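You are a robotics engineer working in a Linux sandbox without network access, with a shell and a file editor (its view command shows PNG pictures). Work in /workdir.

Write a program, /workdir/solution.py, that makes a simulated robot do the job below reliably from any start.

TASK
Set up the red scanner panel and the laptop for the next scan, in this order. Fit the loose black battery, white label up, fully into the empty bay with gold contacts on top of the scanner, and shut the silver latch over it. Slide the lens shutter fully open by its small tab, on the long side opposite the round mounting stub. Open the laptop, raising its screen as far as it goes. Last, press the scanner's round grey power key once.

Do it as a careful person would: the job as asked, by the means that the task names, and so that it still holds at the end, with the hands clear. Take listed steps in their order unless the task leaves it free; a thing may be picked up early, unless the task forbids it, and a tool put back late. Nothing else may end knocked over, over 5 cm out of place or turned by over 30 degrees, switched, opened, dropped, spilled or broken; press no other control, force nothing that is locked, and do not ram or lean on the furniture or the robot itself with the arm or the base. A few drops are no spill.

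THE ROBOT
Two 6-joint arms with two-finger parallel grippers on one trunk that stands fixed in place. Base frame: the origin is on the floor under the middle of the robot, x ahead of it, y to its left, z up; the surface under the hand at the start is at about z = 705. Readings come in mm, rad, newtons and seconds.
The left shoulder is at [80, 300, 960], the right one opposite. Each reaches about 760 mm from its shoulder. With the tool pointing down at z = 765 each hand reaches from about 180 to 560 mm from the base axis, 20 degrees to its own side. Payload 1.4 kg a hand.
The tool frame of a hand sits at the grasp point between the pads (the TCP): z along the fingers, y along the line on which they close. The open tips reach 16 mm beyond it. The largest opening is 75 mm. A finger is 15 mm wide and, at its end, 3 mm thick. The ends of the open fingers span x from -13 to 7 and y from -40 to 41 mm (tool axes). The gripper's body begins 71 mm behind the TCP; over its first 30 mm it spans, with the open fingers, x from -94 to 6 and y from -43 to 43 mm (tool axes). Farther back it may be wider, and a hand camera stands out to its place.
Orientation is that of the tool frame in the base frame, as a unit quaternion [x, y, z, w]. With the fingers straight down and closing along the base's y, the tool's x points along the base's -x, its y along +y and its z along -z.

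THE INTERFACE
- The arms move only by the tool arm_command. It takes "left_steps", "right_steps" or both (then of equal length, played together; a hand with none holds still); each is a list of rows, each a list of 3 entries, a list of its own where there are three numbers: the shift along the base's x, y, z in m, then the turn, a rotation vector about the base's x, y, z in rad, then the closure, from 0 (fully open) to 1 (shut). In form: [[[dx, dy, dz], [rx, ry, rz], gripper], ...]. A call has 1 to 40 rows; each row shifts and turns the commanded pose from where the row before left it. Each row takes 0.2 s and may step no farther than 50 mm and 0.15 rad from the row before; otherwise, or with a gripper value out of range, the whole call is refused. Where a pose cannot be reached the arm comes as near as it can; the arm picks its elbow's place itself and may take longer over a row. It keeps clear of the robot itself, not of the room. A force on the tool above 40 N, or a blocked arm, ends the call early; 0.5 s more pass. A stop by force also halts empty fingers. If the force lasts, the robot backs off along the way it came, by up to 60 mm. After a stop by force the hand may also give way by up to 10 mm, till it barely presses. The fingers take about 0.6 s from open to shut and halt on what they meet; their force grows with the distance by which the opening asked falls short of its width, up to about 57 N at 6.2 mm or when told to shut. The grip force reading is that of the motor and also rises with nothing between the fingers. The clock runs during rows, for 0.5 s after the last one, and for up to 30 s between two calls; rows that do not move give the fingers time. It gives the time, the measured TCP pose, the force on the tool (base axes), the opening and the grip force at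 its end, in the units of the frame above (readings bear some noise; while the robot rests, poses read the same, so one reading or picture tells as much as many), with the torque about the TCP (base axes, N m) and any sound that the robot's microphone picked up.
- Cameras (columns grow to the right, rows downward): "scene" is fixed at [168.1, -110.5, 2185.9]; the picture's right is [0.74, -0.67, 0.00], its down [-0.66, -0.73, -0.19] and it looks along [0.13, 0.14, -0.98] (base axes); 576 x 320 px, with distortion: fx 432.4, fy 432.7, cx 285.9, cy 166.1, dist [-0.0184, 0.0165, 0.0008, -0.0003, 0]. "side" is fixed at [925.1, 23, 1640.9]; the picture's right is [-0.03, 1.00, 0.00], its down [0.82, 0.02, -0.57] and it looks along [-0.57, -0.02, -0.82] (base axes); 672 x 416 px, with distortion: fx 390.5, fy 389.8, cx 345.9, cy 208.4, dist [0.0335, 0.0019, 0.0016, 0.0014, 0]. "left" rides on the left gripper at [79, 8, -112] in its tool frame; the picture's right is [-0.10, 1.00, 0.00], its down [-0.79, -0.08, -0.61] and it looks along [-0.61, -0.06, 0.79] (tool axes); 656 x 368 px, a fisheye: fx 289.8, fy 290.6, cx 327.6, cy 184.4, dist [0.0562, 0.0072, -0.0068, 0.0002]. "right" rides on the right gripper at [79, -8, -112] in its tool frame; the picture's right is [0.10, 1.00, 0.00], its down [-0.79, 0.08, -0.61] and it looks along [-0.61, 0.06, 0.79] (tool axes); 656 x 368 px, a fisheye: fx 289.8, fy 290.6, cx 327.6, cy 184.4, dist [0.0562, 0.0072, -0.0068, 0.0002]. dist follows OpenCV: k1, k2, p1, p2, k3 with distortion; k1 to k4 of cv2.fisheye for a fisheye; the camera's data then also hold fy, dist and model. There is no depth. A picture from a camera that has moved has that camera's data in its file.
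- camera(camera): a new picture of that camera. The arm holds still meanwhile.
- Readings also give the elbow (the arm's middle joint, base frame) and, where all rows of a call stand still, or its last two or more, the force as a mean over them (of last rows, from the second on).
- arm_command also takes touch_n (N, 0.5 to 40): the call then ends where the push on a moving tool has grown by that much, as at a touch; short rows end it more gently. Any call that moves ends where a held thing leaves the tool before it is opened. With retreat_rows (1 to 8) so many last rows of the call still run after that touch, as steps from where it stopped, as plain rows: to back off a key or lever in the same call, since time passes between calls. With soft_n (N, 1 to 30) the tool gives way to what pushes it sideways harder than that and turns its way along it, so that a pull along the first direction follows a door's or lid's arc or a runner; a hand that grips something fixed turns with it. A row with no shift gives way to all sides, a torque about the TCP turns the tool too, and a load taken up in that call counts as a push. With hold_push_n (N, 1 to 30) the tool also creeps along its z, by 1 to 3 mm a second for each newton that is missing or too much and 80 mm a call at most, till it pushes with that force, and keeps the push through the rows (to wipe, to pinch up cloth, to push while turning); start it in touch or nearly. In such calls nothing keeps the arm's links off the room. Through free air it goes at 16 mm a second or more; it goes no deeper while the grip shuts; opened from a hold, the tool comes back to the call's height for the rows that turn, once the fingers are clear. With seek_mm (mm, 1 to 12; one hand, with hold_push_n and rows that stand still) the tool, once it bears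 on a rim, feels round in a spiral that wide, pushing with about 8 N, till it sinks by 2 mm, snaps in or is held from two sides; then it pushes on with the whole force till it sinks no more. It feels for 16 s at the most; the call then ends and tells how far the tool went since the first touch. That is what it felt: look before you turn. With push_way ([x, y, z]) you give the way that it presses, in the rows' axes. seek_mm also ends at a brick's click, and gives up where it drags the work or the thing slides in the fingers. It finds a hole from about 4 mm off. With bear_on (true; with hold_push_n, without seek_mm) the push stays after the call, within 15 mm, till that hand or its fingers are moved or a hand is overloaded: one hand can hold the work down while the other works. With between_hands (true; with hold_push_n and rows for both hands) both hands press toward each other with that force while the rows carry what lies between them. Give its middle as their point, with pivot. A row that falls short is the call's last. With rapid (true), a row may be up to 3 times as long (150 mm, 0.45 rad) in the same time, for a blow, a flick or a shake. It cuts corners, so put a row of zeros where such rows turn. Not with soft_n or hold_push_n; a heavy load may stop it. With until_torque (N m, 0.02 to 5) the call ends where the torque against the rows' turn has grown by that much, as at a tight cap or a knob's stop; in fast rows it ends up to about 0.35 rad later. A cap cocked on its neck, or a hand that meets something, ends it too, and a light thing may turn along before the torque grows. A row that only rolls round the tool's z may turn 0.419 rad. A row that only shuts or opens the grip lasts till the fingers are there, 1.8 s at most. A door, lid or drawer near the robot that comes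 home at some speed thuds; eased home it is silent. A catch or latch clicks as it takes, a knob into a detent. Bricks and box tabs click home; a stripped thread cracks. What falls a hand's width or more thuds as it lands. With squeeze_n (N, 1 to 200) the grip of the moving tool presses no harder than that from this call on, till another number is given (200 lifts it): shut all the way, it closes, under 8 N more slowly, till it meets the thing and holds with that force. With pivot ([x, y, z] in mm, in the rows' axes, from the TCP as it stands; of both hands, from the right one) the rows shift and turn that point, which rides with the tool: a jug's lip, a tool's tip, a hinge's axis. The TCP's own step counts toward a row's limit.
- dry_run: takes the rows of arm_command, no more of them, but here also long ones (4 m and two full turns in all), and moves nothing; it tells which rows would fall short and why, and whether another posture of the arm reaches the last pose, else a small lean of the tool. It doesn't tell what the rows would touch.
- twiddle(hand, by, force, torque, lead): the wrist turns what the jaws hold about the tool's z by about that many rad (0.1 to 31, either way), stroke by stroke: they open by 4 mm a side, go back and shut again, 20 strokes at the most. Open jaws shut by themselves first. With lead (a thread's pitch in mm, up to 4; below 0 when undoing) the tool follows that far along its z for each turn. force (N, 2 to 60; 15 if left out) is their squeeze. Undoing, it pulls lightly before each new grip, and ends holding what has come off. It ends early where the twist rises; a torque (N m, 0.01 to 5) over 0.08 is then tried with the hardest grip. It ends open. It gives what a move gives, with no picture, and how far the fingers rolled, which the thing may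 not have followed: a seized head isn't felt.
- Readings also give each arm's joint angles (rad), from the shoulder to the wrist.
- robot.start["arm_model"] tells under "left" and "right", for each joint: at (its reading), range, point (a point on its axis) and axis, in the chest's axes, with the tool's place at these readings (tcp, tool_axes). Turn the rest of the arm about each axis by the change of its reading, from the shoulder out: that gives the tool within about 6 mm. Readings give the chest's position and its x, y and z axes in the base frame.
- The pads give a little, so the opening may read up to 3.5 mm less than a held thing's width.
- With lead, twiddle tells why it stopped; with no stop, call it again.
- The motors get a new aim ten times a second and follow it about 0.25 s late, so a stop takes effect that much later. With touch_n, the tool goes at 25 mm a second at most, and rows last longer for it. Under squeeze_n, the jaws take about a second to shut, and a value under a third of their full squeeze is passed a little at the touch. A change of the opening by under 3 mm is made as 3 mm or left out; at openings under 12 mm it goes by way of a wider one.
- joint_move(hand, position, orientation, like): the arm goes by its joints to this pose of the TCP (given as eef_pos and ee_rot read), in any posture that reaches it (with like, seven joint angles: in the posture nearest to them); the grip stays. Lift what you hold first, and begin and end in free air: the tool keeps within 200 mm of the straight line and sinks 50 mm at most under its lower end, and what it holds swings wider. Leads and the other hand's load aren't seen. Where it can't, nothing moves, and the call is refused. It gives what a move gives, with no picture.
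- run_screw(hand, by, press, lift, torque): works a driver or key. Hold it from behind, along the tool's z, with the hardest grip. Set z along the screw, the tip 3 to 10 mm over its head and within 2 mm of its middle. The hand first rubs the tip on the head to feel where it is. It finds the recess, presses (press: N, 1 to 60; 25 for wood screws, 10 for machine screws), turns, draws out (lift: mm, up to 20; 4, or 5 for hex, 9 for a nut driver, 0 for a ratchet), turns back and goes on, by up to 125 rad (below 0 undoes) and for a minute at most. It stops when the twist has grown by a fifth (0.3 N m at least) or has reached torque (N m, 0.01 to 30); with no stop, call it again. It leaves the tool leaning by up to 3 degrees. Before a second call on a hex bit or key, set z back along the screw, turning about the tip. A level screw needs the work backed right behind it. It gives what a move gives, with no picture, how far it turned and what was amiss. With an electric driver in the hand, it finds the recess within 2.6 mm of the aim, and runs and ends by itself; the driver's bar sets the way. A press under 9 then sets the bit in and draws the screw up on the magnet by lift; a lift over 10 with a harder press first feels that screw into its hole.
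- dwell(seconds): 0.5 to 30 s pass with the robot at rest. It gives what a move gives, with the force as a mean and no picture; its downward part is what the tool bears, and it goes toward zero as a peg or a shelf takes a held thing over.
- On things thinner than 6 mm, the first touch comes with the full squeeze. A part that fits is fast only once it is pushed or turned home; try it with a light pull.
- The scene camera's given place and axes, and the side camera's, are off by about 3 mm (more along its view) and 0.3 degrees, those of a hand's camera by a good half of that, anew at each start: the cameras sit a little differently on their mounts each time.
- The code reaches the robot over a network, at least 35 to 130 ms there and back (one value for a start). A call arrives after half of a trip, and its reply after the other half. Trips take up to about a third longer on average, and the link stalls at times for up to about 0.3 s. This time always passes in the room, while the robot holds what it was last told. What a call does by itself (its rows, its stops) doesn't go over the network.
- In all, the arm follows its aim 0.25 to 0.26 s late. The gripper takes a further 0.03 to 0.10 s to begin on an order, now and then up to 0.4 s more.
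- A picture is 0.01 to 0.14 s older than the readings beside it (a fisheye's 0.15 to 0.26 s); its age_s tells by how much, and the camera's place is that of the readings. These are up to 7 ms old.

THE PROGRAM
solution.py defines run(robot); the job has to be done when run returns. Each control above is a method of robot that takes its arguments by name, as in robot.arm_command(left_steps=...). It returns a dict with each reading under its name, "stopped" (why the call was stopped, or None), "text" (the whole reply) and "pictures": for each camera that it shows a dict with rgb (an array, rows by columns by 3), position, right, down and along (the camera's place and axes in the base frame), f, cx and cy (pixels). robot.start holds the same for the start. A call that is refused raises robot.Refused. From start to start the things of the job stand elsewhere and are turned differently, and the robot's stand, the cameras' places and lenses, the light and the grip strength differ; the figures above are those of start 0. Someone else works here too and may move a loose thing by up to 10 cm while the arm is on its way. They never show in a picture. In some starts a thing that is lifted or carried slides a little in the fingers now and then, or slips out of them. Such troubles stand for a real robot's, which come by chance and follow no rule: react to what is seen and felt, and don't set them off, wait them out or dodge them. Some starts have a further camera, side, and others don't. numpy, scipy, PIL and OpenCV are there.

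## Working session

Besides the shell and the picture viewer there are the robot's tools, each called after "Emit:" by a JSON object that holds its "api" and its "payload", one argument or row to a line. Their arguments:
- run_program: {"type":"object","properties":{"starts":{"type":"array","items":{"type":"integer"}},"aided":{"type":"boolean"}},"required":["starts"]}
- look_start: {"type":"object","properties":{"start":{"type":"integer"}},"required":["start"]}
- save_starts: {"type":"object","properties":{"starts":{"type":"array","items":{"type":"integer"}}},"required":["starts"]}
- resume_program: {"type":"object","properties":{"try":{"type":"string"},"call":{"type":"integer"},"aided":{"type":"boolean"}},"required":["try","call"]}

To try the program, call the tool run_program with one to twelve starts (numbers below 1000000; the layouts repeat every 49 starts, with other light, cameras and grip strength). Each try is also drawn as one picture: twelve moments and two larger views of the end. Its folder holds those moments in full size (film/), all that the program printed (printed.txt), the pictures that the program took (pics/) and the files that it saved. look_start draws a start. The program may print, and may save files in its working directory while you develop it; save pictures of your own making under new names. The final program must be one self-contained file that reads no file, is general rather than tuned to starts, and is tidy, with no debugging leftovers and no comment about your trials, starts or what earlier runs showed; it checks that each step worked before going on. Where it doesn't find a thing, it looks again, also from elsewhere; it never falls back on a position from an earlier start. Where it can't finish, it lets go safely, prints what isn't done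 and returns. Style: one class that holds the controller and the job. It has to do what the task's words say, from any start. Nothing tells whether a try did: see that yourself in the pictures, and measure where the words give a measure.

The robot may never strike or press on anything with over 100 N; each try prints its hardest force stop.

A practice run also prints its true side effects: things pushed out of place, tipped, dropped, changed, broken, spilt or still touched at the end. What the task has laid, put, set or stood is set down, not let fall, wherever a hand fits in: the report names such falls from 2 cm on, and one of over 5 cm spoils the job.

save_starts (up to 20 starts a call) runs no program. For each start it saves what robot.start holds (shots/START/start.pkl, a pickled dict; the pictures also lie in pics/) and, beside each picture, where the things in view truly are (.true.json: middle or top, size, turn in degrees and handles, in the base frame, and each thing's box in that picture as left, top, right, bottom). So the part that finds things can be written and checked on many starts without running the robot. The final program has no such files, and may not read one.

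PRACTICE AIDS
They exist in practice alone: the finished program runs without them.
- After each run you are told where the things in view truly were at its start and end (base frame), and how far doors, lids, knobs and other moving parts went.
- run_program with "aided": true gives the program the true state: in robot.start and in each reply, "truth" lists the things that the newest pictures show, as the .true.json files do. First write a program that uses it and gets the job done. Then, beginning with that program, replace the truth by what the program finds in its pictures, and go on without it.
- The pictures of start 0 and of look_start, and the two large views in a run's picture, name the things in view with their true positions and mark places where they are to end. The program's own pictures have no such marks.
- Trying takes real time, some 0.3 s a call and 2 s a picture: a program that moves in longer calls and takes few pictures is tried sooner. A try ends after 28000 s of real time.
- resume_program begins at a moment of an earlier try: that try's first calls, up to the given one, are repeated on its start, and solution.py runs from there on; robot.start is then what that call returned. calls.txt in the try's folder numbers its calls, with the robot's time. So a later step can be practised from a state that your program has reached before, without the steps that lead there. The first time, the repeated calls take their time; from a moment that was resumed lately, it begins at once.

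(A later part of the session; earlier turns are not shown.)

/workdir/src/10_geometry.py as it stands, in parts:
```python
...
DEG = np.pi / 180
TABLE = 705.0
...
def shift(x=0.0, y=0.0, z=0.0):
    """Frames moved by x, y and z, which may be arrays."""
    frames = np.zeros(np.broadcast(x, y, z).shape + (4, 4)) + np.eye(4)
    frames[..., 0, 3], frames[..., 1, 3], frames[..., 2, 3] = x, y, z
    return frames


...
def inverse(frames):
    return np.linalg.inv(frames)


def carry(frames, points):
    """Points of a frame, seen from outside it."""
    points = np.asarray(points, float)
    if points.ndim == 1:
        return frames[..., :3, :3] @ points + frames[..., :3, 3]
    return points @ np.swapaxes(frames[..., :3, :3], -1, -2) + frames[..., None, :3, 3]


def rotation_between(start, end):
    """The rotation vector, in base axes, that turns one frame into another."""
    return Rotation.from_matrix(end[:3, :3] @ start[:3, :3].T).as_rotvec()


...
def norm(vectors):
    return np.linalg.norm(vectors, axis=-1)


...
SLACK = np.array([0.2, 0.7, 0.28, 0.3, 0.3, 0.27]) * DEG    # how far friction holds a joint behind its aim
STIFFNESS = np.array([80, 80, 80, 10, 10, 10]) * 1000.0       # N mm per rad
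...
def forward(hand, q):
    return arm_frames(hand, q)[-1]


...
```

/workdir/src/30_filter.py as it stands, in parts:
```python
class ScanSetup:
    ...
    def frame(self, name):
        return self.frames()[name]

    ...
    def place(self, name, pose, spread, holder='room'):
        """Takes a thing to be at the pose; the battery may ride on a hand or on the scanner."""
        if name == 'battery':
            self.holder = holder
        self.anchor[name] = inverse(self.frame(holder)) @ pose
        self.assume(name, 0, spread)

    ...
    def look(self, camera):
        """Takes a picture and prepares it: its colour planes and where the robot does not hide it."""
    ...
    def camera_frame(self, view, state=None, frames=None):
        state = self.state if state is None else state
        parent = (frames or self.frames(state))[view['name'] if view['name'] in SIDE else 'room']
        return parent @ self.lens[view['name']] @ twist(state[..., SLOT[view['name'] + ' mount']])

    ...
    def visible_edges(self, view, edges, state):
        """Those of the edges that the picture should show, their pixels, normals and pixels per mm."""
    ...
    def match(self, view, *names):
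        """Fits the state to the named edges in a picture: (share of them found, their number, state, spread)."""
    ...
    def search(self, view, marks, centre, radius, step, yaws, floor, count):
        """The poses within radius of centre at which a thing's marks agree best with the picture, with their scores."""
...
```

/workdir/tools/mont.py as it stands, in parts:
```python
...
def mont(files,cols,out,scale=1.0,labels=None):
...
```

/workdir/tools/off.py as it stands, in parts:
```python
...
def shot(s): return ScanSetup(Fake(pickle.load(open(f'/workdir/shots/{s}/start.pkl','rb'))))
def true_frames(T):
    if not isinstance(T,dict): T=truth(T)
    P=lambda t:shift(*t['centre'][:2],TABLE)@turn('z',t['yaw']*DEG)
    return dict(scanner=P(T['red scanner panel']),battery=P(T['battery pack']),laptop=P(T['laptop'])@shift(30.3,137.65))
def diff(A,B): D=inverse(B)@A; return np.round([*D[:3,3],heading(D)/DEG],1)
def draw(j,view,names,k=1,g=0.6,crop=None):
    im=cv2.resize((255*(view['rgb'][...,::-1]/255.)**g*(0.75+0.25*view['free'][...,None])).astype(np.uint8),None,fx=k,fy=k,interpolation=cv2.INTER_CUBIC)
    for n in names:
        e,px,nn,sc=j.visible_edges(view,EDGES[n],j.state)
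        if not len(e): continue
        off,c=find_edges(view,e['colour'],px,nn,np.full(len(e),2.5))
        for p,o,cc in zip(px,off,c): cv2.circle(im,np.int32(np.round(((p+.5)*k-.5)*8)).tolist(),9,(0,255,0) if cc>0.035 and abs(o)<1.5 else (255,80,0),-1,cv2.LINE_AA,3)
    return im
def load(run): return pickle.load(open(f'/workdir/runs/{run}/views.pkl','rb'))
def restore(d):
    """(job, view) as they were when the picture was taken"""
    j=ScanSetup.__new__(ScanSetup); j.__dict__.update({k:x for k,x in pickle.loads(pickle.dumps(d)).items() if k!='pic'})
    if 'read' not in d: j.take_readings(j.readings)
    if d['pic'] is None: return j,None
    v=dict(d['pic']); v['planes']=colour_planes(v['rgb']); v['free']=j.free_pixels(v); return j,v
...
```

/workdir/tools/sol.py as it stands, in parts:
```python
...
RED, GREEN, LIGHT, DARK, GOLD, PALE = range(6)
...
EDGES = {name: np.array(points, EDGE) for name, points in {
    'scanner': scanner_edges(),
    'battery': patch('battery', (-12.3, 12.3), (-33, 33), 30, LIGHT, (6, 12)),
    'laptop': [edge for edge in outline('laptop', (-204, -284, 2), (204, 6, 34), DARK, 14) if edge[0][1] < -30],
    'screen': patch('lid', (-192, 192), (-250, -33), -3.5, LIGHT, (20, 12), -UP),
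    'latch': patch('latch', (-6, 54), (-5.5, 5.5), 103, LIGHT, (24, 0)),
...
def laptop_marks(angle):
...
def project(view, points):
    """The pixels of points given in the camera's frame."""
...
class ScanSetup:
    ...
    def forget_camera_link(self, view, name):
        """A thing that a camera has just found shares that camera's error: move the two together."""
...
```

View /workdir/runs/019_start36/film.png

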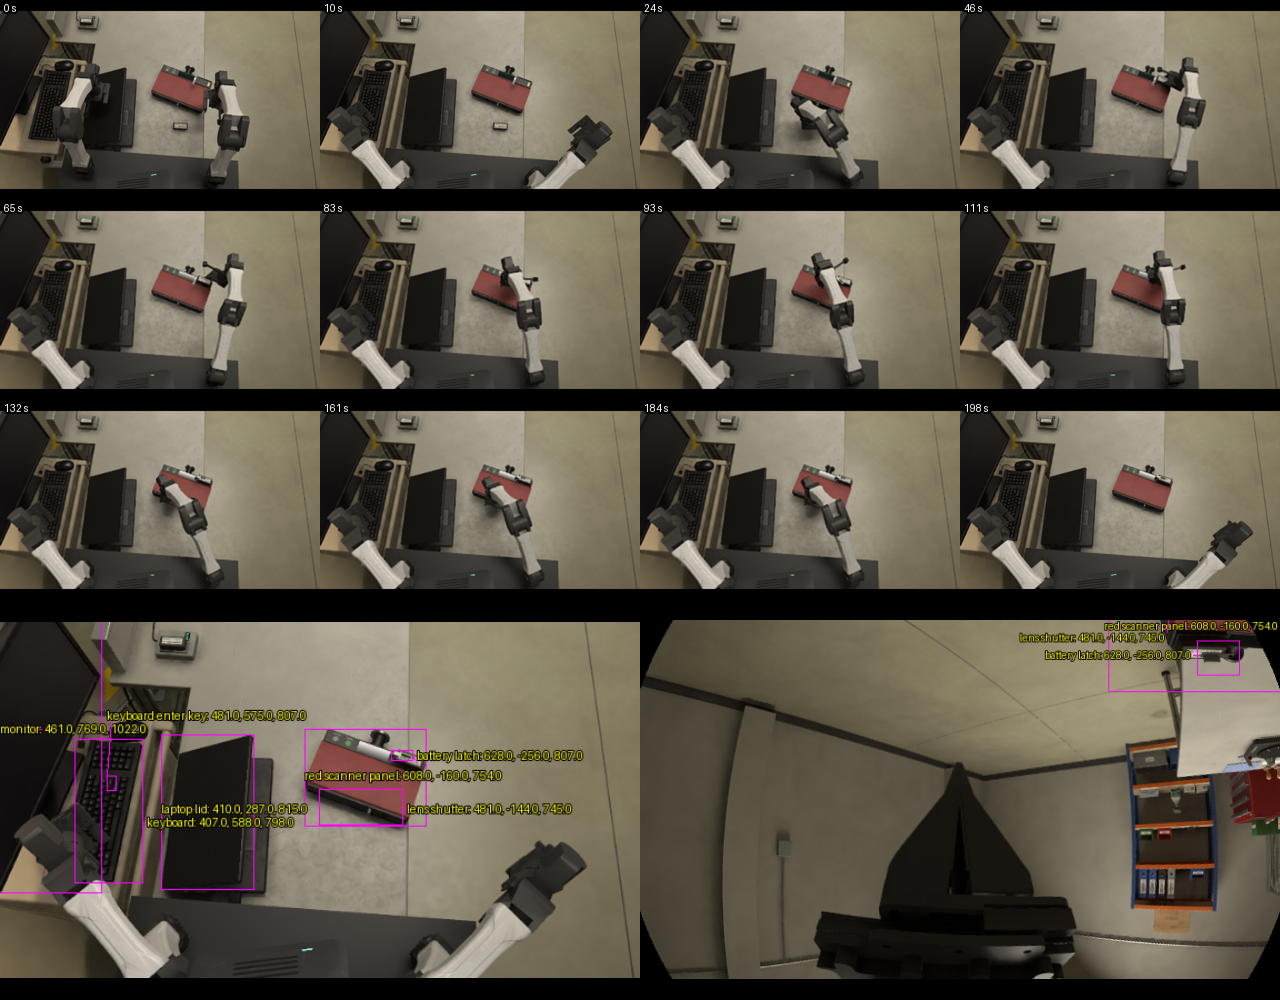

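```bash
cd /workdir; tools/pr 019_start25 130 | awk '/^drag laptop/{n++} n==2||n==6||n==7' | grep -v "see \|scan\|   laptop" | head -50;  tools/pr 019_start2 130 | awk '/^drag laptop/{n++} n>=2&&n<=4' | grep -v "see \|scan\|   laptop"; tools/pr 019_start3 130 | awk '/^drag scanner/{n++} /^dragged/{exit} n==1' | grep -v "see "
```

```text
drag laptop left hold [ -87.5 -300.    26.8   12.9  146.9   93.6] way [0. 1. 0.] to [ 3.2 39.8  0.   0.   0.  -9.3] t227
push 1/3 of 59 8.0 N soft 2.4 l t238 err [-0.8  0.4  1.7] [-0.  -0.5  0.1] F [-15.7, -1.4, 0.8] w 0.0 28.9
push 1/4 of 59 10.3 N soft 2.4 l t239 err [-0.5  0.8  2. ] [ 0.3 -0.4  0. ] F [-18.5, -4.0, 1.8] w 0.0 29.4
push 3/4 of 59 13.1 N soft 2.4 l t240 err [-0.9  1.4  2.9] [ 0.6 -0.5  0.6] F [-18.6, -3.3, -0.2] w 0.0 29.1
push 4/7 of 59 13.5 N soft 2.4 l t241 err [-1.3  0.7  2.5] [ 0.5 -0.4  0.6] F [-20.7, -4.7, 2.7] w 0.0 29.1
  !! left 241.7 stopped in row 2 (left hand): the force on the tool passed its limit at 40 N (the readings are from after the stop
dragged [-1.1  0.7 -0.2 -0.   0.  -0.3]; from home [  9.6 -48.6  -0.8  -0.    0.   11.2] t248
plan_drag 0.2s
drag laptop left hold [ -87.5 -300.    26.8   12.9  146.9   93.6] way [0. 1. 0.] to [ 3.2 39.8  0.   0.   0.  -9.3] t319
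push 2/3 of 59 8.0 N soft 2.7 l t329 err [-0.5  0.3  2.6] [-0.1 -0.4  0.3] F [-11.8, -2.6, 0.0] w 0.0 0.2
push 2/6 of 59 8.4 N soft 2.7 l t330 err [-0.2  0.5  2.4] [ 0.3 -0.3 -0. ] F [-14.7, -3.7, -0.3] w 0.0 0.0
push 3/5 of 59 11.3 N soft 2.7 l t331 err [-0.4  0.9  3.2] [ 0.3 -0.4  0.2] F [-17.4, -3.2, 0.7] w 0.0 0.1
push 3/6 of 59 13.6 N soft 2.7 l t332 err [-0.3  0.8  3.6] [ 0.3 -0.5  0.1] F [-20.0, -3.8, 0.0] w 0.0 0.1
push 5/6 of 59 16.2 N soft 2.7 l t334 err [-0.4  1.2  4.2] [ 0.4 -0.6  0.3] F [-21.6, -3.6, 1.5] w 0.0 0.1
push 8/9 of 59 16.6 N soft 2.7 l t335 err [-0.4  0.7  4.5] [ 0.3 -0.6  0.3] F [-21.3, -2.7, 1.4] w 0.0 0.1
push 13/14 of 59 16.9 N soft 2.8 l t336 err [-0.8  0.5  4.8] [ 0.4 -0.6  0.1] F [-24.9, -3.1, 6.6] w 0.0 0.1
  !! left 336.7 stopped in row 3 (left hand): the force on the tool passed its limit at 40 N (the readings are from after the stop
dragged [-0.9 10.   0.2  0.  -0.  -1.6]; from home [  0.5 -23.8  -1.2   0.    0.    6.2] t343
plan_drag 0.2s
drag laptop left hold [ -87.5 -300.    26.8   12.9  146.9   93.6] way [0. 1. 0.] to [ 0.8 20.   0.   0.   0.  -4.6] t343
push 2/3 of 29 8.0 N soft 2.8 l t354 err [0.3 0.  3.9] [-0.3 -0.5  0.2] F [-11.2, -2.3, -3.1] w 0.0 0.0
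push 2/6 of 29 8.4 N soft 2.8 l t355 err [0.5 0.2 3.8] [ 0.  -0.4 -0. ] F [-14.8, -4.1, -0.4] w 0.0 0.0
push 3/5 of 29 11.3 N soft 2.8 l t356 err [-0.1  0.4  4.3] [ 0.2 -0.5  0.3] F [-16.5, -3.2, -0.6] w 0.0 0.0
push 3/6 of 29 13.5 N soft 2.8 l t357 err [0.1 0.5 4.4] [ 0.2 -0.4 -0. ] F [-19.2, -3.5, 1.3] w 0.0 0.0
push 4/6 of 29 16.0 N soft 2.8 l t358 err [-0.5  0.5  5.2] [ 0.2 -0.6  0.4] F [-20.6, -3.2, -1.9] w 0.0 0.0
push 8/7 of 29 18.2 N soft 2.9 l t359 err [-0.7  0.4  6.2] [-0.1 -0.8  0.5] F [-21.0, -1.9, -0.2] w 0.0 0.0
push 14/16 of 29 17.9 N soft 2.9 l t360 err [-0.4  0.4  5.9] [-0.2 -0.6 -0.2] F [-22.7, -2.3, 3.1] w 0.0 0.0
push 20/19 of 29 18.6 N soft 3.0 l t362 err [-0.2  0.7  7.3] [-0.5 -0.8  0.3] F [-21.2, -1.0, 2.3] w 0.0 0.1
push 24/23 of 29 18.2 N soft 3.0 l t363 err [-0.5  0.4  7.4] [-0.6 -0.8  0.3] F [-22.3, -1.5, 3.1] w 0.0 0.1
push 27/27 of 29 17.9 N soft 3.0 l t364 err [-0.8  0.1  7.3] [-0.4 -0.8  0.3] F [-23.4, -1.1, 5.4] w 0.0 0.0
push 29/29 of 29 17.9 N soft 3.0 l t365 err [-0.7  0.5  7.6] [-0.5 -0.8  0.3] F [-24.5, -0.7, 4.6] w 0.0 0.0
dragged [-2.2 17.7  0.2 -0.   0.  -3.3]; from home [-3.6 -6.6 -1.1  0.   0.   2.9] t372
DONE open the laptop t372
key r t390 err [ 0.1 -0.1  9.1] [ 0.1 -0.2  0.1] F [0.1, 0.4, 1.3] w 0.0 40.6
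  HEARD 391.4 click
key r t391 err [-1.9 -0.7  1.5] [-0.1  0.4  0.1] F [-6.4, -4.1, 3.0] w 0.0 40.7
key r t392 err [-1.6 -0.8  0.5] [-0.3  0.4  0.1] F [-1.3, -0.6, 8.0] w 0.0 40.6
display [0.09 0.11 0.27] t396
DONE press the power key t396
All is done.
drag laptop left hold [ -82.5 -299.9   26.8   12.9 -146.9  -93.6] way [0.26 0.97 0.  ] to [19.  56.9  0.   0.   0.  -6.9] t282
push 1/3 of 68 8.0 N soft 3.3 l t293 err [ 0.9 -1.9 -0.3] [ 0.   0.3 -0.7] F [-9.1, -3.7, -1.5] w 0.0 26.0
push 1/4 of 68 10.1 N soft 3.3 l t294 err [ 1.1 -2.  -0.4] [-0.1  0.4 -0.7] F [-12.1, -2.6, -1.1] w 0.0 26.2
push 2/4 of 68 12.5 N soft 3.3 l t295 err [ 0.5 -2.3 -0.5] [-0.2  0.4 -0.6] F [-14.4, -1.7, -1.6] w 0.0 25.9
push 2/5 of 68 14.6 N soft 3.3 l t296 err [ 0.8 -2.5 -0.5] [-0.1  0.5 -0.8] F [-19.1, -0.4, 0.7] w 0.0 26.1
push 2/5 of 68 17.0 N soft 3.3 l t298 err [ 1.4 -2.9 -0.4] [-0.1  0.5 -0.9] F [-20.1, -2.2, -1.4] w 0.0 26.7
push 4/5 of 68 19.4 N soft 3.3 l t299 err [ 0.9 -3.2  0.2] [-0.2  0.4 -0.9] F [-20.3, -1.6, -1.9] w 0.0 25.6
push 5/8 of 68 19.7 N soft 3.4 l t300 err [ 1.  -2.9  0. ] [-0.   0.6 -1.1] F [-23.5, -1.8, 1.1] w 0.0 26.4
push 7/8 of 68 22.1 N soft 3.4 l t301 err [ 1.4 -3.3  0.5] [-0.3  0.4 -1.1] F [-25.3, -0.9, -0.9] w 0.0 25.9
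push 10/11 of 68 22.4 N soft 3.4 l t302 err [ 1.3 -3.8  0.8] [-0.5  0.4 -0.9] F [-25.9, 0.2, 0.1] w 0.0 26.8
push 15/16 of 68 22.7 N soft 3.5 l t303 err [ 1.3 -4.5  1.5] [-0.6  0.4 -1.3] F [-22.0, -1.3, -0.6] w 0.0 25.6
  !! left 304.3 stopped in row 3 (left hand): the force on the tool passed its limit at 40 N (the readings are from after the stop
dragged [ 1.5 14.5 -0.3  0.  -0.  -1.1]; from home [-18.8 -41.1  -3.1   0.    0.   14.1] t310
plan_drag 0.2s
drag laptop left hold [-177.3 -299.8   26.8 -112.    30.   -19.1] way [0.26 0.97 0.  ] to [ 14.8  37.1   0.    0.    0.  -13.6] t3
push 3/3 of 83 8.0 N soft 3.6 l t322 err [-0.3  1.   1.1] [ 0.2 -0.2  0.9] F [-11.9, -0.5, -0.6] w 0.0 0.1
push 3/9 of 83 8.0 N soft 3.7 l t323 err [-0.3  1.7  0.9] [-0.7  0.3 -1.1] F [-14.9, -0.7, 0.5] w 0.0 0.0
push 4/6 of 83 11.1 N soft 3.6 l t325 err [-0.6  1.2  1.3] [-0.8  0.4 -0.4] F [-13.3, 2.4, -1.5] w 0.0 0.0
push 4/7 of 83 13.2 N soft 3.6 l t326 err [-0.3  1.6  1.5] [-0.7  0.3 -0.3] F [-18.9, -0.2, 0.2] w 0.0 0.0
push 5/7 of 83 15.5 N soft 3.6 l t327 err [-0.7  1.2  1.4] [-0.7  0.2 -0.1] F [-20.2, 0.5, 1.9] w 0.0 0.0
push 8/8 of 83 17.6 N soft 3.6 l t328 err [-1.1  1.2  1.8] [-0.4 -0.   0.6] F [-21.4, -1.3, -0.6] w 0.0 0.1
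push 14/14 of 83 17.6 N soft 3.5 l t329 err [-1.4  1.2  2.1] [-0.4 -0.2  0.5] F [-22.4, -1.2, -0.2] w 0.0 0.0
push 22/26 of 83 17.6 N soft 3.4 l t331 err [-0.6  2.   1.3] [-1.2  0.2 -0.7] F [-21.7, -0.5, -1.0] w 0.0 0.1
push 36/38 of 83 18.7 N soft 3.3 l t332 err [-1.3  2.1  1.9] [-0.8  0.1 -0.2] F [-22.0, -0.7, 0.1] w 0.0 0.1
push 47/52 of 83 19.4 N soft 3.1 l t334 err [-0.6  2.9  1.6] [-1.2  0.2 -0.6] F [-24.8, 0.0, 4.5] w 0.0 0.2
push 64/63 of 83 21.0 N soft 3.0 l t335 err [-1.9  3.4  1.9] [-0.4  0.1  1.1] F [-23.9, 2.0, 4.6] w 0.0 0.1
push 77/73 of 83 20.6 N soft 2.9 l t336 err [-2.3  4.1  2.4] [ 0.3 -0.1  2.3] F [-27.7, 3.5, 7.8] w 0.0 0.1
push 83/80 of 83 19.2 N soft 2.9 l t337 err [-2.5  4.4  1.8] [0.1 0.1 1.7] F [-23.8, 4.3, 7.6] w 0.0 0.0
dragged [  4.1  41.3   0.3   0.    0.  -10.6]; from home [-25.   -0.   -3.    0.    0.    3.4] t344
plan_drag 0.2s
drag laptop left hold [-219.3 -269.3   26.8 -106.5   49.7  -31.6] way [0.97 0.26 0.  ] to [19.1  5.8  0.   0.   0.   4. ] t344
push 2/3 of 29 8.0 N soft 4.2 l t354 err [ 3.  -0.4  5.4] [ 0.2 -1.6  0. ] F [0.0, 9.7, -2.4] w 0.0 0.1
push 1/6 of 29 8.2 N soft 4.3 l t355 err [ 4.7 -1.6  5.1] [ 1.  -2.   0.9] F [1.9, 10.1, -4.1] w 0.0 0.0
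push 2/4 of 29 10.9 N soft 4.3 l t357 err [ 7.2 -1.3  7.3] [ 1.1 -2.1  0.3] F [-5.0, 7.1, 2.4] w 0.0 0.1
push 2/5 of 29 12.9 N soft 4.3 l t358 err [ 8.1 -1.9  7. ] [ 1.3 -2.7  0.4] F [1.0, 13.2, -1.7] w 0.0 0.1
push 3/5 of 29 15.1 N soft 4.3 l t359 err [ 8.4 -1.6  7.4] [ 1.1 -2.6  0.2] F [-0.4, 14.5, -0.7] w 0.0 0.1
push 3/6 of 29 17.0 N soft 4.3 l t360 err [ 9.2 -2.3  7.5] [ 1.5 -3.3  0.3] F [0.8, 17.3, -2.5] w 0.0 0.1
push 4/6 of 29 19.2 N soft 4.3 l t362 err [10.2 -2.1  8.5] [ 1.5 -3.2  0.1] F [0.4, 20.3, -2.7] w 0.0 0.1
push 4/7 of 29 21.0 N soft 4.3 l t363 err [12.4 -2.6 10.2] [ 2.  -3.9  0.4] F [-1.4, 19.7, -2.6] w 0.0 0.1
dragged [-0.1 -0.2  0.   0.   0.   0.1]; from home [-24.9   0.1  -3.1   0.    0.    3.4] t370
plan_drag 0.2s
drag scanner right hold [ -8.7 171.6  51.3 144.5 -52.6  59.8] way [ 0.26 -0.97  0.  ] to [  9.1 -38.9   0.    0.    0.   -3.6] t81
push 3/3 of 42 8.0 N soft 2.1 r t129 err [-2.4 -0.1  0.6] [-0.6  0.6  0.4] F [-4.8, -11.9, 3.5] w 0.0 38.7
push 8/9 of 42 8.0 N soft 2.1 r t130 err [-4.9  0.1  0.5] [-0.8  1.4  0.5] F [-2.3, -14.1, -1.8] w 0.0 39.0
push 16/18 of 42 8.5 N soft 2.3 r t131 err [-8.2  0.8 -0.2] [-1.2  2.2  0.5] F [-3.9, -12.4, -1.2] w 0.0 38.7
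  !! right 131.9 stopped in row 3 (right hand): the force on the tool passed its limit at 40 N (the readings are from after the st
```

```bash
cd /workdir; tools/py <<'EOF'
np.set_printoptions(suppress=True,linewidth=220,precision=1)
def J(h,q):
    T=forward(h,q); D=forward(h,q+1e-5*np.eye(6))
    return np.array([np.r_[(d-T)[:3,3]/1000,rotation_between(T,d)]/1e-5 for d in D])
for run,ts in (('019_start25',((237,244),(334,338))),('019_start2',((301,306),(333,338))),('019_start3',((128,134),(192,198)))):
    C=pickle.load(open(f'/workdir/runs/{run}/calls.pkl','rb'))
    for a,b in ts:
        for c in C:
            if a<c[1]<b:
                h,t,aim,q,F,M,w=c; Ji=np.linalg.inv(J(h,q)); tau=(aim-q)*STIFFNESS/1000
                print(run[-3:],t,'q',q/DEG,'aim-q',(aim-q)/DEG,'F',F,'from aim',(-Ji@tau)[:3],'fric %.0f'%norm(np.abs(Ji[:3])@(SLACK*STIFFNESS/1000)))
        print()
EOF
grep -h "passed its limit" runs/019_start25/printed.txt | head -1; grep -n "" runs/019_start25/calls.txt | sed -n '168,178p' | cut -c1-400
```

```text
t25 237.5 q [ 34.4  60.2 128.2 -70.  125.1 -75.8] aim-q [-2.1 -1.4 -2.1 -3.  -0.5 -1.3] F [-15.7, -1.4, 0.8] from aim [-12.9  -2.7  -1.5] fric 6
t25 238.6 q [ 34.4  60.1 128.2 -69.8 125.1 -76.1] aim-q [-2.6 -1.6 -2.5 -4.4 -0.7 -1.5] F [-18.5, -4.0, 1.8] from aim [-15.5  -4.   -0.6] fric 6
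t25 239.8 q [ 34.1  60.  128.1 -69.6 125.2 -76.3] aim-q [-2.8 -1.8 -2.9 -5.8 -0.  -1.5] F [-18.6, -3.3, -0.2] from aim [-16.9  -3.9  -0.3] fric 6
t25 240.7 q [ 34.   60.1 128.1 -69.7 124.9 -76.4] aim-q [-3.4 -1.8 -2.9 -6.4 -1.4 -2.2] F [-20.7, -4.7, 2.7] from aim [-18.7  -6.7   0.3] fric 6
t25 241.7 q [ 34.   60.1 128.2 -68.2 125.2 -75.9] aim-q [0. 0. 0. 0. 0. 0.] F [-1.7, -1.0, 0.4] from aim [0. 0. 0.] fric 6
t25 242.4 q [ 34.   60.1 128.2 -68.2 125.2 -75.9] aim-q [-0.  0.  0.  0.  0. -0.] F [-0.9, -0.4, 0.1] from aim [-0.  -0.1 -0. ] fric 6

t25 334.6 q [ 27.2  60.9 128.3 -73.9 115.  -82.8] aim-q [-2.9 -2.6 -4.3 -7.5 -1.2 -2. ] F [-21.3, -2.7, 1.4] from aim [-22.7  -3.5   0.1] fric 6
t25 335.6 q [ 26.2  60.9 128.2 -74.2 113.2 -83.8] aim-q [-2.9 -2.4 -4.6 -7.8 -1.1 -1.9] F [-24.9, -3.1, 6.6] from aim [-24.   -3.1   1.7] fric 6
t25 336.7 q [ 25.2  61.1 128.2 -72.9 111.6 -84.1] aim-q [0. 0. 0. 0. 0. 0.] F [-0.4, 0.9, -0.3] from aim [0. 0. 0.] fric 6
t25 337.5 q [ 25.2  61.1 128.2 -73.3 111.5 -84.2] aim-q [0.  0.  0.  0.4 0.1 0.1] F [-0.8, 0.6, -0.3] from aim [-0.1  0.3 -0.1] fric 6

rt2 302.0 q [ 28.5  59.3 120.5 -48.  136.4 -58.6] aim-q [ -2.1  -3.3  -5.5 -14.2  -7.6  -2.7] F [-25.9, 0.2, 0.1] from aim [-26.2  -2.7   0.9] fric 6
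rt2 303.2 q [ 27.9  59.3 120.3 -48.7 135.1 -59.8] aim-q [ -2.1  -2.5  -5.9 -14.4  -7.5  -2.6] F [-22.0, -1.3, -0.6] from aim [-29.1  -1.3   5.9] fric 6
rt2 304.3 q [ 27.7  59.5 120.  -46.5 136.3 -60.4] aim-q [0. 0. 0. 0. 0. 0.] F [-1.4, -0.6, 0.6] from aim [0. 0. 0.] fric 6
rt2 305.1 q [ 27.7  59.5 120.  -48.2 135.4 -60.4] aim-q [-0.  -0.  -0.   1.7  0.9 -0. ] F [-0.8, 0.3, 0.5] from aim [-0.5  1.3 -0.7] fric 6

rt2 333.5 q [-24.9  61.1 120.5 -54.4  48.2  67.3] aim-q [ 1.7 -1.9 -5.7 -9.8  6.9  1.1] F [-24.8, 0.0, 4.5] from aim [-29.3  -1.4   7.9] fric 6
rt2 334.7 q [-25.2  61.6 115.7 -49.4  47.4  65.5] aim-q [  2.   -2.   -5.3 -10.9   6.    1.4] F [-23.9, 2.0, 4.6] from aim [-27.4   0.1   6.5] fric 6
rt2 335.9 q [-25.4  62.4 111.6 -45.5  46.8  64. ] aim-q [  2.8  -1.7  -5.1 -10.1   4.1   1.3] F [-27.7, 3.5, 7.8] from aim [-28.3   1.2   7.1] fric 6
rt2 336.9 q [-25.7  63.  108.6 -42.   45.3  62.6] aim-q [ 3.1 -1.4 -4.6 -9.6  3.5  1.5] F [-23.8, 4.3, 7.6] from aim [-26.7   2.8   6.9] fric 6

rt3 128.6 q [ -1.5  40.2 142.3  15.6  47.3  61.8] aim-q [ 1.2 -0.1 -1.3 -2.8 -6.7  2.2] F [-4.8, -11.9, 3.5] from aim [ -6.1 -11.4   2.9] fric 7
rt3 129.8 q [ -0.1  40.  143.   14.3  47.   64.1] aim-q [ 1.2 -0.9 -0.7 -3.9 -7.   2.4] F [-2.3, -14.1, -1.8] from aim [ -0.7 -15.3  -2.5] fric 7
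rt3 130.9 q [  2.3  39.6 144.4  11.5  46.5  68.2] aim-q [ 1.1 -1.  -1.  -4.9 -7.6  2.4] F [-3.9, -12.4, -1.2] from aim [ -1.2 -15.   -2.3] fric 7
rt3 131.9 q [  2.8  39.7 145.2  11.   47.8  69. ] aim-q [0. 0. 0. 0. 0. 0.] F [-0.5, -0.4, -0.4] from aim [0. 0. 0.] fric 7
rt3 132.7 q [  2.8  39.7 145.2  10.7  47.1  69.2] aim-q [ 0.   0.   0.   0.3  0.7 -0.2] F [0.6, -1.2, -0.8] from aim [-0.   0.5 -0.2] fric 7

rt3 192.5 q [ 12.9  47.1 125.3 -66.5 140.3 100.9] aim-q [-1.4 -2.4 -2.6 -8.   3.2  1.9] F [-7.0, 3.6, -4.2] from aim [-8.1  2.4 -5.3] fric 6
rt3 193.7 q [ 12.8  47.  125.3 -66.5 140.4 101. ] aim-q [-1.7 -2.9 -3.  -9.5  3.7  2.1] F [-7.0, 4.2, -6.5] from aim [-9.3  3.3 -6.7] fric 6
rt3 194.8 q [ 12.8  47.  125.3 -66.6 140.4 101.2] aim-q [ -2.1  -3.5  -3.4 -10.8   4.3   2.3] F [-8.2, 6.1, -9.4] from aim [-10.3   4.3  -8.5] fric 6
rt3 196.5 q [ 12.5  47.2 124.9 -65.2 139.7 100.6] aim-q [0. 0. 0. 0. 0. 0.] F [-0.3, 0.1, 0.7] from aim [0. 0. 0.] fric 6
rt3 197.3 q [ 12.6  47.3 124.9 -66.8 140.1 100.6] aim-q [-0.1 -0.  -0.   1.6 -0.4  0. ] F [0.4, -0.4, -0.7] from aim [-0.9 -0.1 -0.8] fric 6

  !! left 241.7 stopped in row 2 (left hand): the force on the tool passed its limit at 40 N (the readings are from after the stop); the commanded pose is now the measured one 
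168:168 221.6 s camera
169:169 221.6 s camera
170:170 223.0 s arm_command
171:171 226.7 s arm_command
172:172 226.7 s camera
173:173 226.8 s camera
174:174 226.9 s camera
175:175 231.9 s arm_command
176:176 231.9 s camera
177:177 233.0 s arm_command
178:178 234.3 s arm_command
```

```bash
cd /workdir; for r in 019_start3 019_start14 019_start2; do tools/pr $r 130 | awk '/^stroke/{p=1;k=0} /^lid by/{p=0;print} p{k++; if(k<=9||k%5==0)print}' | grep -v "see " | sed 's/ w 0.0.*//; s/\] \[.*\] F/] F/'; done
```

```text
stroke right [ 30. 128.] [ 180.  -210.    -6.1    3.3 -102.4 -146.8] t176
push 4/3 of 360 5.3 N soft 7.1 r t190 err [-1.5 -1.8  0.2] F [-5.9, 1.1, -5.0]
push 5/12 of 360 5.2 N soft 7.2 r t191 err [-0.1 -2.1 -0.8] F [-5.4, 4.1, -7.4]
push 6/8 of 360 7.6 N soft 7.2 r t192 err [-0.6 -2.3 -0.9] F [-7.0, 3.6, -4.2]
push 7/9 of 360 9.4 N soft 7.1 r t194 err [-0.7 -2.5 -0.7] F [-7.0, 4.2, -6.5]
push 8/10 of 360 11.2 N soft 7.1 r t195 err [-0.8 -2.4 -0.6] F [-8.2, 6.1, -9.4]
  !! right 196.5 stopped in row 3 (right hand): the arm was blocked (hand on something outside); the commanded pose is now the mea
lid by tip 31.0 t197
stroke right [ 33. 119.] [ 180.  -242.    -7.   -66.1  -21.9    9.5] t202
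push 1/3 of 363 4.6 N soft 5.6 r t212 err [ 0.3 -0.8  0. ] F [-1.0, 4.6, -8.6]
push 3/4 of 363 6.4 N soft 5.6 r t213 err [-0.3 -1.  -0.8] F [-1.9, 3.8, -8.7]
push 3/7 of 363 6.6 N soft 5.6 r t214 err [-0.3 -1.1 -0.7] F [-3.8, 4.3, -7.7]
push 3/6 of 363 8.8 N soft 5.6 r t215 err [-0.  -1.6 -0.1] F [-7.0, 4.3, -5.7]
push 9/6 of 363 10.8 N soft 5.4 r t216 err [-0.7 -1.4 -0.1] F [-3.5, 5.0, -10.1]
push 21/21 of 363 10.3 N soft 5.4 r t218 err [-0.6 -1.5 -0.3] F [-5.6, 4.6, -9.6]
push 38/37 of 363 10.3 N soft 5.2 r t219 err [-0.7 -1.6 -0.3] F [-5.9, 4.9, -8.7]
push 57/54 of 363 10.1 N soft 4.9 r t220 err [-1.1 -1.1 -0.7] F [-5.5, 4.8, -8.0]
push 73/73 of 363 9.5 N soft 4.7 r t221 err [-1.2 -1.6 -0.3] F [-5.4, 4.9, -8.6]
push 155/154 of 363 9.2 N soft 3.2 r t228 err [-3.3 -5.3 -3.2] F [-9.2, 4.8, -2.4]
push 242/241 of 363 6.5 N soft 2.0 r t234 err [-4.2 -4.5 -4.2] F [-9.6, 4.8, 0.0]
push 331/329 of 363 2.2 N soft 2.6 r t241 err [-5.3 -3.1 -4.9] F [-10.1, 2.6, 0.2]
push 361/363 of 363 0.5 N soft 3.9 r t246 err [-0.1 -0.7  1.4] F [-10.7, 2.1, 1.0]
lid by tip 118.7 t248
stroke right [119. 133.] [ 180.  -170.    -4.3   -3.6  -29.1  176.8] t254
push 3/3 of 41 3.2 N soft 3.5 r t263 err [-1.1 -3.4  2.4] F [-5.0, 2.0, 2.2]
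push 10/9 of 41 3.2 N soft 4.0 r t264 err [-1.1 -2.9  2.1] F [-9.4, 3.5, 3.5]
push 24/24 of 41 3.0 N soft 5.0 r t265 err [-1.5 -3.2  1.7] F [-10.0, 3.9, 4.3]
push 29/31 of 41 3.0 N soft 5.3 r t266 err [-0.8 -2.8  0.9] F [-17.0, 6.4, 6.9]
push 31/32 of 41 3.4 N soft 5.4 r t268 err [-1.1 -2.5  1.8] F [-12.9, 6.2, 5.4]
push 32/34 of 41 3.5 N soft 5.5 r t268 err [-0.9 -2.6  1.3] F [-17.7, 6.2, 6.4]
push 33/35 of 41 5.4 N soft 5.6 r t270 err [-1.2 -3.5  1. ] F [-15.6, 6.7, 6.7]
push 35/36 of 41 7.3 N soft 5.7 r t271 err [-2.1 -3.6  0.6] F [-16.2, 7.2, 7.9]
push 37/38 of 41 7.4 N soft 5.9 r t272 err [-2.1 -3.4  1.1] F [-13.9, 6.3, 7.6]
lid by tip 131.2 t276
stroke left [ 30. 108.] [  60.  -242.    -6.3   10.8  101.1  144.6] t135
push 0/3 of 333 4.6 N soft 5.5 l t143 err [-0.2  0.1  0.2] F [-4.5, -4.2, -7.3]
push 1/3 of 333 6.6 N soft 5.5 l t144 err [-0.3 -0.2  0. ] F [-5.5, -5.2, -7.4]
push 2/4 of 333 8.5 N soft 5.5 l t146 err [-0.6 -0.1 -0. ] F [-4.7, -5.1, -8.1]
push 7/5 of 333 10.4 N soft 5.4 l t147 err [-0.7 -0.4 -0. ] F [-5.7, -5.8, -8.8]
push 18/17 of 333 10.0 N soft 5.3 l t148 err [-0.5  0.1  0.4] F [-5.7, -5.9, -9.5]
push 35/34 of 333 9.8 N soft 5.1 l t149 err [-0.6  0.   0. ] F [-4.9, -5.2, -10.4]
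push 52/51 of 333 9.6 N soft 4.9 l t151 err [-0.8  0.   0. ] F [-6.1, -4.9, -8.9]
push 68/68 of 333 9.4 N soft 4.7 l t152 err [-0.4  0.7 -0.8] F [-4.7, -5.4, -9.3]
push 83/84 of 333 9.4 N soft 4.4 l t153 err [-0.1  1.4 -1.3] F [-5.9, -6.0, -8.0]
push 162/160 of 333 10.4 N soft 2.8 l t160 err [-1.8  3.8 -4. ] F [-7.5, -6.2, -3.7]
push 246/244 of 333 8.8 N soft 1.3 l t166 err [-2.5  3.2 -5. ] F [-9.3, -6.3, -1.1]
push 325/323 of 333 4.7 N soft 1.5 l t172 err [-4.3  0.8 -5.6] F [-11.4, -5.5, 1.9]
lid by tip 108.7 t175
stroke left [109. 133.] [-180.  -170.    -4.4  -11.1   -9.9 -176.5] t180
push 3/3 of 72 3.6 N soft 0.5 l t189 err [ 0.  -0.5 -0.3] F [-6.1, -5.8, 3.6]
push 9/9 of 72 3.6 N soft 0.6 l t190 err [ 0.4 -0.5 -0.6] F [-6.9, -7.8, 3.2]
push 21/21 of 72 3.6 N soft 0.8 l t192 err [ 0.2 -0.6 -0.8] F [-10.5, -11.8, 3.1]
push 37/37 of 72 3.6 N soft 1.4 l t193 err [ 0.3 -0.7 -1.1] F [-6.7, -6.9, 2.7]
push 54/53 of 72 3.6 N soft 2.3 l t194 err [-0.6 -1.2 -0.9] F [-7.5, -7.3, 2.5]
push 58/62 of 72 3.2 N soft 2.5 l t196 err [-0.4 -0.9 -1.5] F [-13.4, -13.5, 5.1]
push 59/62 of 72 4.8 N soft 2.6 l t197 err [-0.8 -1.6 -1.4] F [-10.1, -11.7, 7.1]
push 60/62 of 72 7.4 N soft 2.6 l t198 err [-1.  -1.6 -2.2] F [-11.5, -13.1, 7.9]
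push 62/63 of 72 9.7 N soft 2.8 l t199 err [-1.5 -1.7 -2.1] F [-9.8, -11.5, 9.4]
lid by tip 131.7 t205
stroke left [28. 98.] [ -60.  -242.    -6.1    2.  -105.1 -145.3] t205
push 0/3 of 297 4.6 N soft 5.6 l t215 err [-0.6  0.  -1.4] F [-5.1, -2.0, -6.9]
push 0/3 of 297 6.7 N soft 5.6 l t216 err [-0.1 -0.  -0.8] F [-6.3, -3.1, -8.8]
push 0/3 of 297 8.7 N soft 5.6 l t217 err [ 0.1  0.2 -0.2] F [-7.4, -3.1, -9.1]
push 7/3 of 297 10.7 N soft 5.4 l t219 err [ 0.2  0.1 -0.2] F [-5.7, -2.8, -9.8]
push 22/21 of 297 10.0 N soft 5.3 l t220 err [ 0.6  0.3 -0.8] F [-8.8, -2.2, -9.8]
push 39/38 of 297 9.8 N soft 5.1 l t221 err [ 0.7  0.5 -0.3] F [-7.2, -2.5, -10.3]
push 56/55 of 297 9.6 N soft 4.9 l t222 err [ 0.7  0.5 -0.8] F [-7.7, -3.5, -8.3]
push 72/72 of 297 9.4 N soft 4.7 l t224 err [ 1.   0.6 -0.8] F [-5.7, -2.2, -9.3]
push 88/88 of 297 9.4 N soft 4.4 l t225 err [ 1.8  1.3 -1.9] F [-6.1, -2.3, -8.5]
push 168/168 of 297 9.4 N soft 2.7 l t231 err [ 1.2  0.6 -3.7] F [-11.3, -1.1, -3.2]
push 251/250 of 297 8.4 N soft 1.3 l t238 err [ 0.3 -0.1 -4.1] F [-6.2, -2.5, -0.9]
push 293/294 of 297 5.7 N soft 1.1 l t244 err [ 0.1 -1.4 -4. ] F [-7.4, -1.8, 1.0]
lid by tip 98.5 t245
stroke left [ 97. 133.] [-180.  -135.    -3.7   -2.7   -1.4   -0.2] t251
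push 3/3 of 83 5.2 N soft 0.5 l t259 err [-0.2  0.3  2.2] F [-12.3, -3.2, 3.0]
push 9/9 of 83 5.2 N soft 0.5 l t260 err [0.3 0.4 2.2] F [-11.5, -3.6, 4.0]
push 20/21 of 83 5.2 N soft 0.6 l t261 err [0.6 0.5 1.9] F [-11.8, -3.4, 3.1]
push 36/36 of 83 6.9 N soft 1.1 l t262 err [0.7 0.8 1.9] F [-10.0, -3.9, 4.4]
push 52/52 of 83 6.9 N soft 2.2 l t264 err [0.5 0.6 1.4] F [-10.8, -3.7, 4.3]
push 68/68 of 83 6.9 N soft 3.6 l t265 err [0.8 0.6 1.6] F [-9.4, -3.1, 3.5]
push 73/73 of 83 6.9 N soft 4.1 l t267 err [0.9 0.3 0.6] F [-8.7, -3.1, 6.0]
push 76/76 of 83 6.9 N soft 4.5 l t268 err [0.4 0.2 0.6] F [-14.8, -3.7, 6.7]
push 78/79 of 83 6.9 N soft 4.8 l t269 err [1.  0.2 1.6] F [-14.6, -3.8, 6.4]
lid by tip 130.6 t276
```

```bash
cd /workdir; tools/py <<'EOF'
np.set_printoptions(suppress=True,linewidth=220,precision=2)
V=load('019_start8'); F=true_frames(8); ims=[]
for k in (0,1):
    j,v=restore(V[k])
    for sc,pose in j.search(v,laptop_marks(30*DEG),(450,0),750,12,np.arange(0,360,6)*DEG,TABLE,5):
        j2,_=restore(V[k]); j2.place('laptop',pose,[15, 15, 1, 0, 0, 0.08]); j2.forget_camera_link(v,'laptop'); m=j2.match(v,'laptop')
        print(k,round(sc,2),diff(pose,F['laptop']),np.round(m[:2],2))
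    j.place('laptop',F['laptop'],[1]*6); im=draw(j,v,['laptop'],1)
    M=laptop_marks(30*DEG)[LIGHT]; px=project(v,carry(inverse(j.camera_frame(v))@F['laptop'],M[:,:3]))
    for p,m in zip(px,M): cv2.circle(im,np.int32(p).tolist(),2,(0,0,255) if m[3] else (255,255,0),-1)
    ims.append(im)
j,_=restore(V[4]); print(diff(j.frame('laptop'),F['laptop']))
mont(ims,2,'/workdir/v/a.png',1.05)
EOF
```

```text
0 0.85 [-0.9 41.1  0.  -3. ] [0. 0.]
0 0.73 [ -39.3 -233.3    0.   177. ] [ 0.32 12.  ]
0 0.71 [-533.1 -483.8    0.    87. ] [0. 0.]
0 0.69 [-539.4 -603.6    0.    87. ] [0. 0.]
0 0.68 [-84.8  45.5   0.   -3. ] [0. 0.]
1 0.71 [-553.9 -422.6    0.    81. ] [ 0.84 36.  ]
1 0.67 [69.1  1.3  0.   3. ] [ 0.98 53.  ]
1 0.66 [ 222.5 -739.7    0.   165. ] [ 0.55 29.  ]
1 0.65 [-14.1  17.7   0.    9. ] [ 0.98 53.  ]
1 0.65 [-546.3 -507.1    0.    87. ] [ 0.81 34.  ]
[-572.2 -387.9    0.2   87.7]
```

View /workdir/v/a.png

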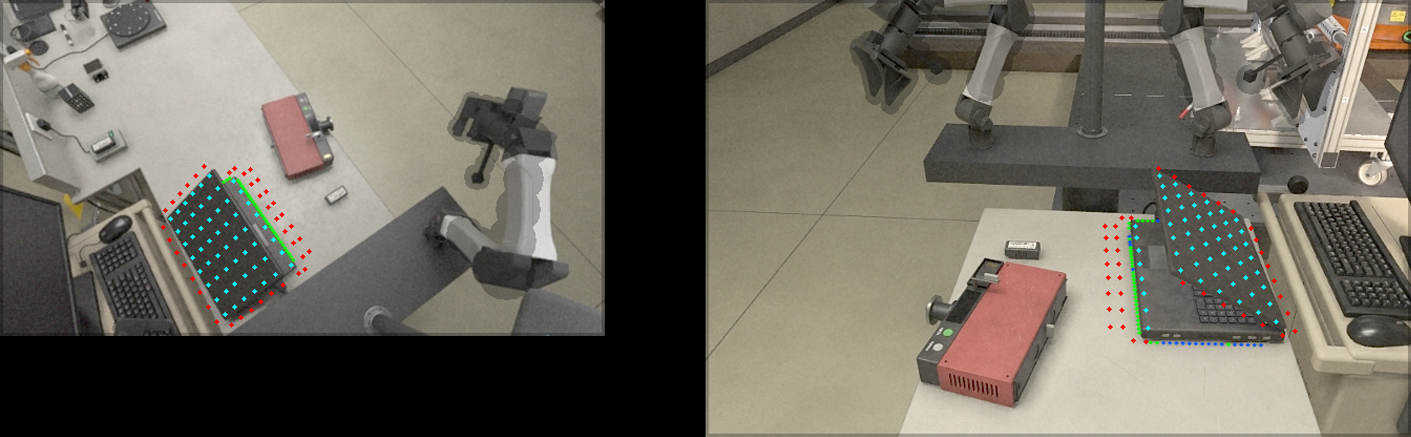

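```bash
cd /workdir; cat > /tmp/a.py <<'EOF'
np.set_printoptions(suppress=True,linewidth=220,precision=2)
V=load('019_start8'); F=true_frames(8); ims=[]
j,v=restore(V[0])
sc,pose=j.search(v,laptop_marks(30*DEG),(450,0),750,12,np.arange(0,360,6)*DEG,TABLE,1)[0]
for dy in (0,-15,-30,-45,-60):
    j2,_=restore(V[0]); j2.place('laptop',pose@shift(y=dy),[15, 15, 1, 0, 0, 0.08]); j2.forget_camera_link(v,'laptop'); m=j2.match(v,'laptop')
    n=len(j2.visible_edges(v,EDGES['laptop'],j2.state)[0])
    j2.state=m[2]; print(dy,n,np.round(m[:2],2),diff(j2.frame('laptop'),F['laptop']))
print(carry(inverse(F['laptop']),j.camera_frame(v)[:3,3]))
import glob
for s in range(0,60):
    j=shot(s); v=j.look('scene'); print(s,carry(inverse(true_frames(s)['laptop']),j.camera_frame(v)[:3,3]).round(),end='; ')
EOF
tools/py < /tmp/a.py
```

```text
0 4 [0. 0.] [-0.9 41.1  0.  -3. ]
-15 4 [0. 0.] [-1.7 26.1  0.  -3. ]
-30 3 [0. 0.] [-2.5 11.1  0.  -3. ]
-45 32 [ 1. 32.] [-0.3 -0.3  0.  -0.5]
-60 32 [ 1. 32.] [-0.2 -0.1  0.  -0.5]
[-236.61 -271.84 1071.4 ]
0 [ 219. -697. 1481.]; 1 [  46. -746. 1098.]; 2 [  79. -711. 1110.]; 3 [  55. -605. 1095.]; 4 [ 116. -545. 1131.]; 5 [ -78. -237. 1061.]; 6 [-145. -456. 1084.]; 7 [ 322. -397. 1122.]; 8 [-237. -272. 1071.]; 9 [  52. -796. 1064.]; 10 [  -0. -214. 1062.]; 11 [ 221. -598. 1454.]; 12 [ 455. -288. 1081.]; 13 [ -36. -500. 1102.]; 14 [ 520. -399. 1112.]; 15 [ -41. -675. 1121.]; 16 [  17. -665. 1088.]; 17 [  21. -624. 1041.]; 18 [  96. -590. 1074.]; 19 [  64. -654. 1155.]; 20 [ 119. -794. 1102.]; 21 [ 183. -707. 1456.]; 22 [ 438. -252. 1122.]; 23 [ 360. -485. 1107.]; 24 [ 209. -768. 1145.]; 25 [-142. -385. 1081.]; 26 [ 298. -687. 1065.]; 27 [ 128. -622. 1051.]; 28 [ 108. -237. 1102.]; 29 [ 233. -276. 1044.]; 30 [ 392. -722. 1132.]; 31 [  62. -542. 1120.];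 32 [  23. -815. 1523.]; 33 [ 178. -619. 1172.]; 34 [   4. -327. 1102.]; 35 [ 133. -600. 1134.]; 36 [-416. -422. 1370.]; 37 [ -86. -577. 1086.]; 38 [ 184. -523. 1104.]; 39 [ -60. -717. 1134.]; 40 [-171. -499. 1066.]; 41 [ 160. -512. 1106.]; 42 [ 113. -428. 1134.]; 43 [ 102. -301. 1107.]; 44 [ -96. -216. 1059.]; 45 [ 308. -757. 1157.]; 46 [  64. -776. 1055.]; 47 [-269. -562. 1018.]; 48 [ 126. -618. 1149.]; 49 [ 197. -180. 1082.]; 50 [ -17. -284. 1100.]; 51 [ 125. -659. 1126.]; 52 [ 172. -551. 1105.]; 53 [ 306. -712. 1089.]; 54 [ 272. -532. 1101.]; 55 [-107. -371. 1087.]; 56 [  -9. -568. 1124.]; 57 [-132. -192. 1081.]; 58 [ -72. -557. 1105.]; 59 [ 230. -316. 1089.]; 
```

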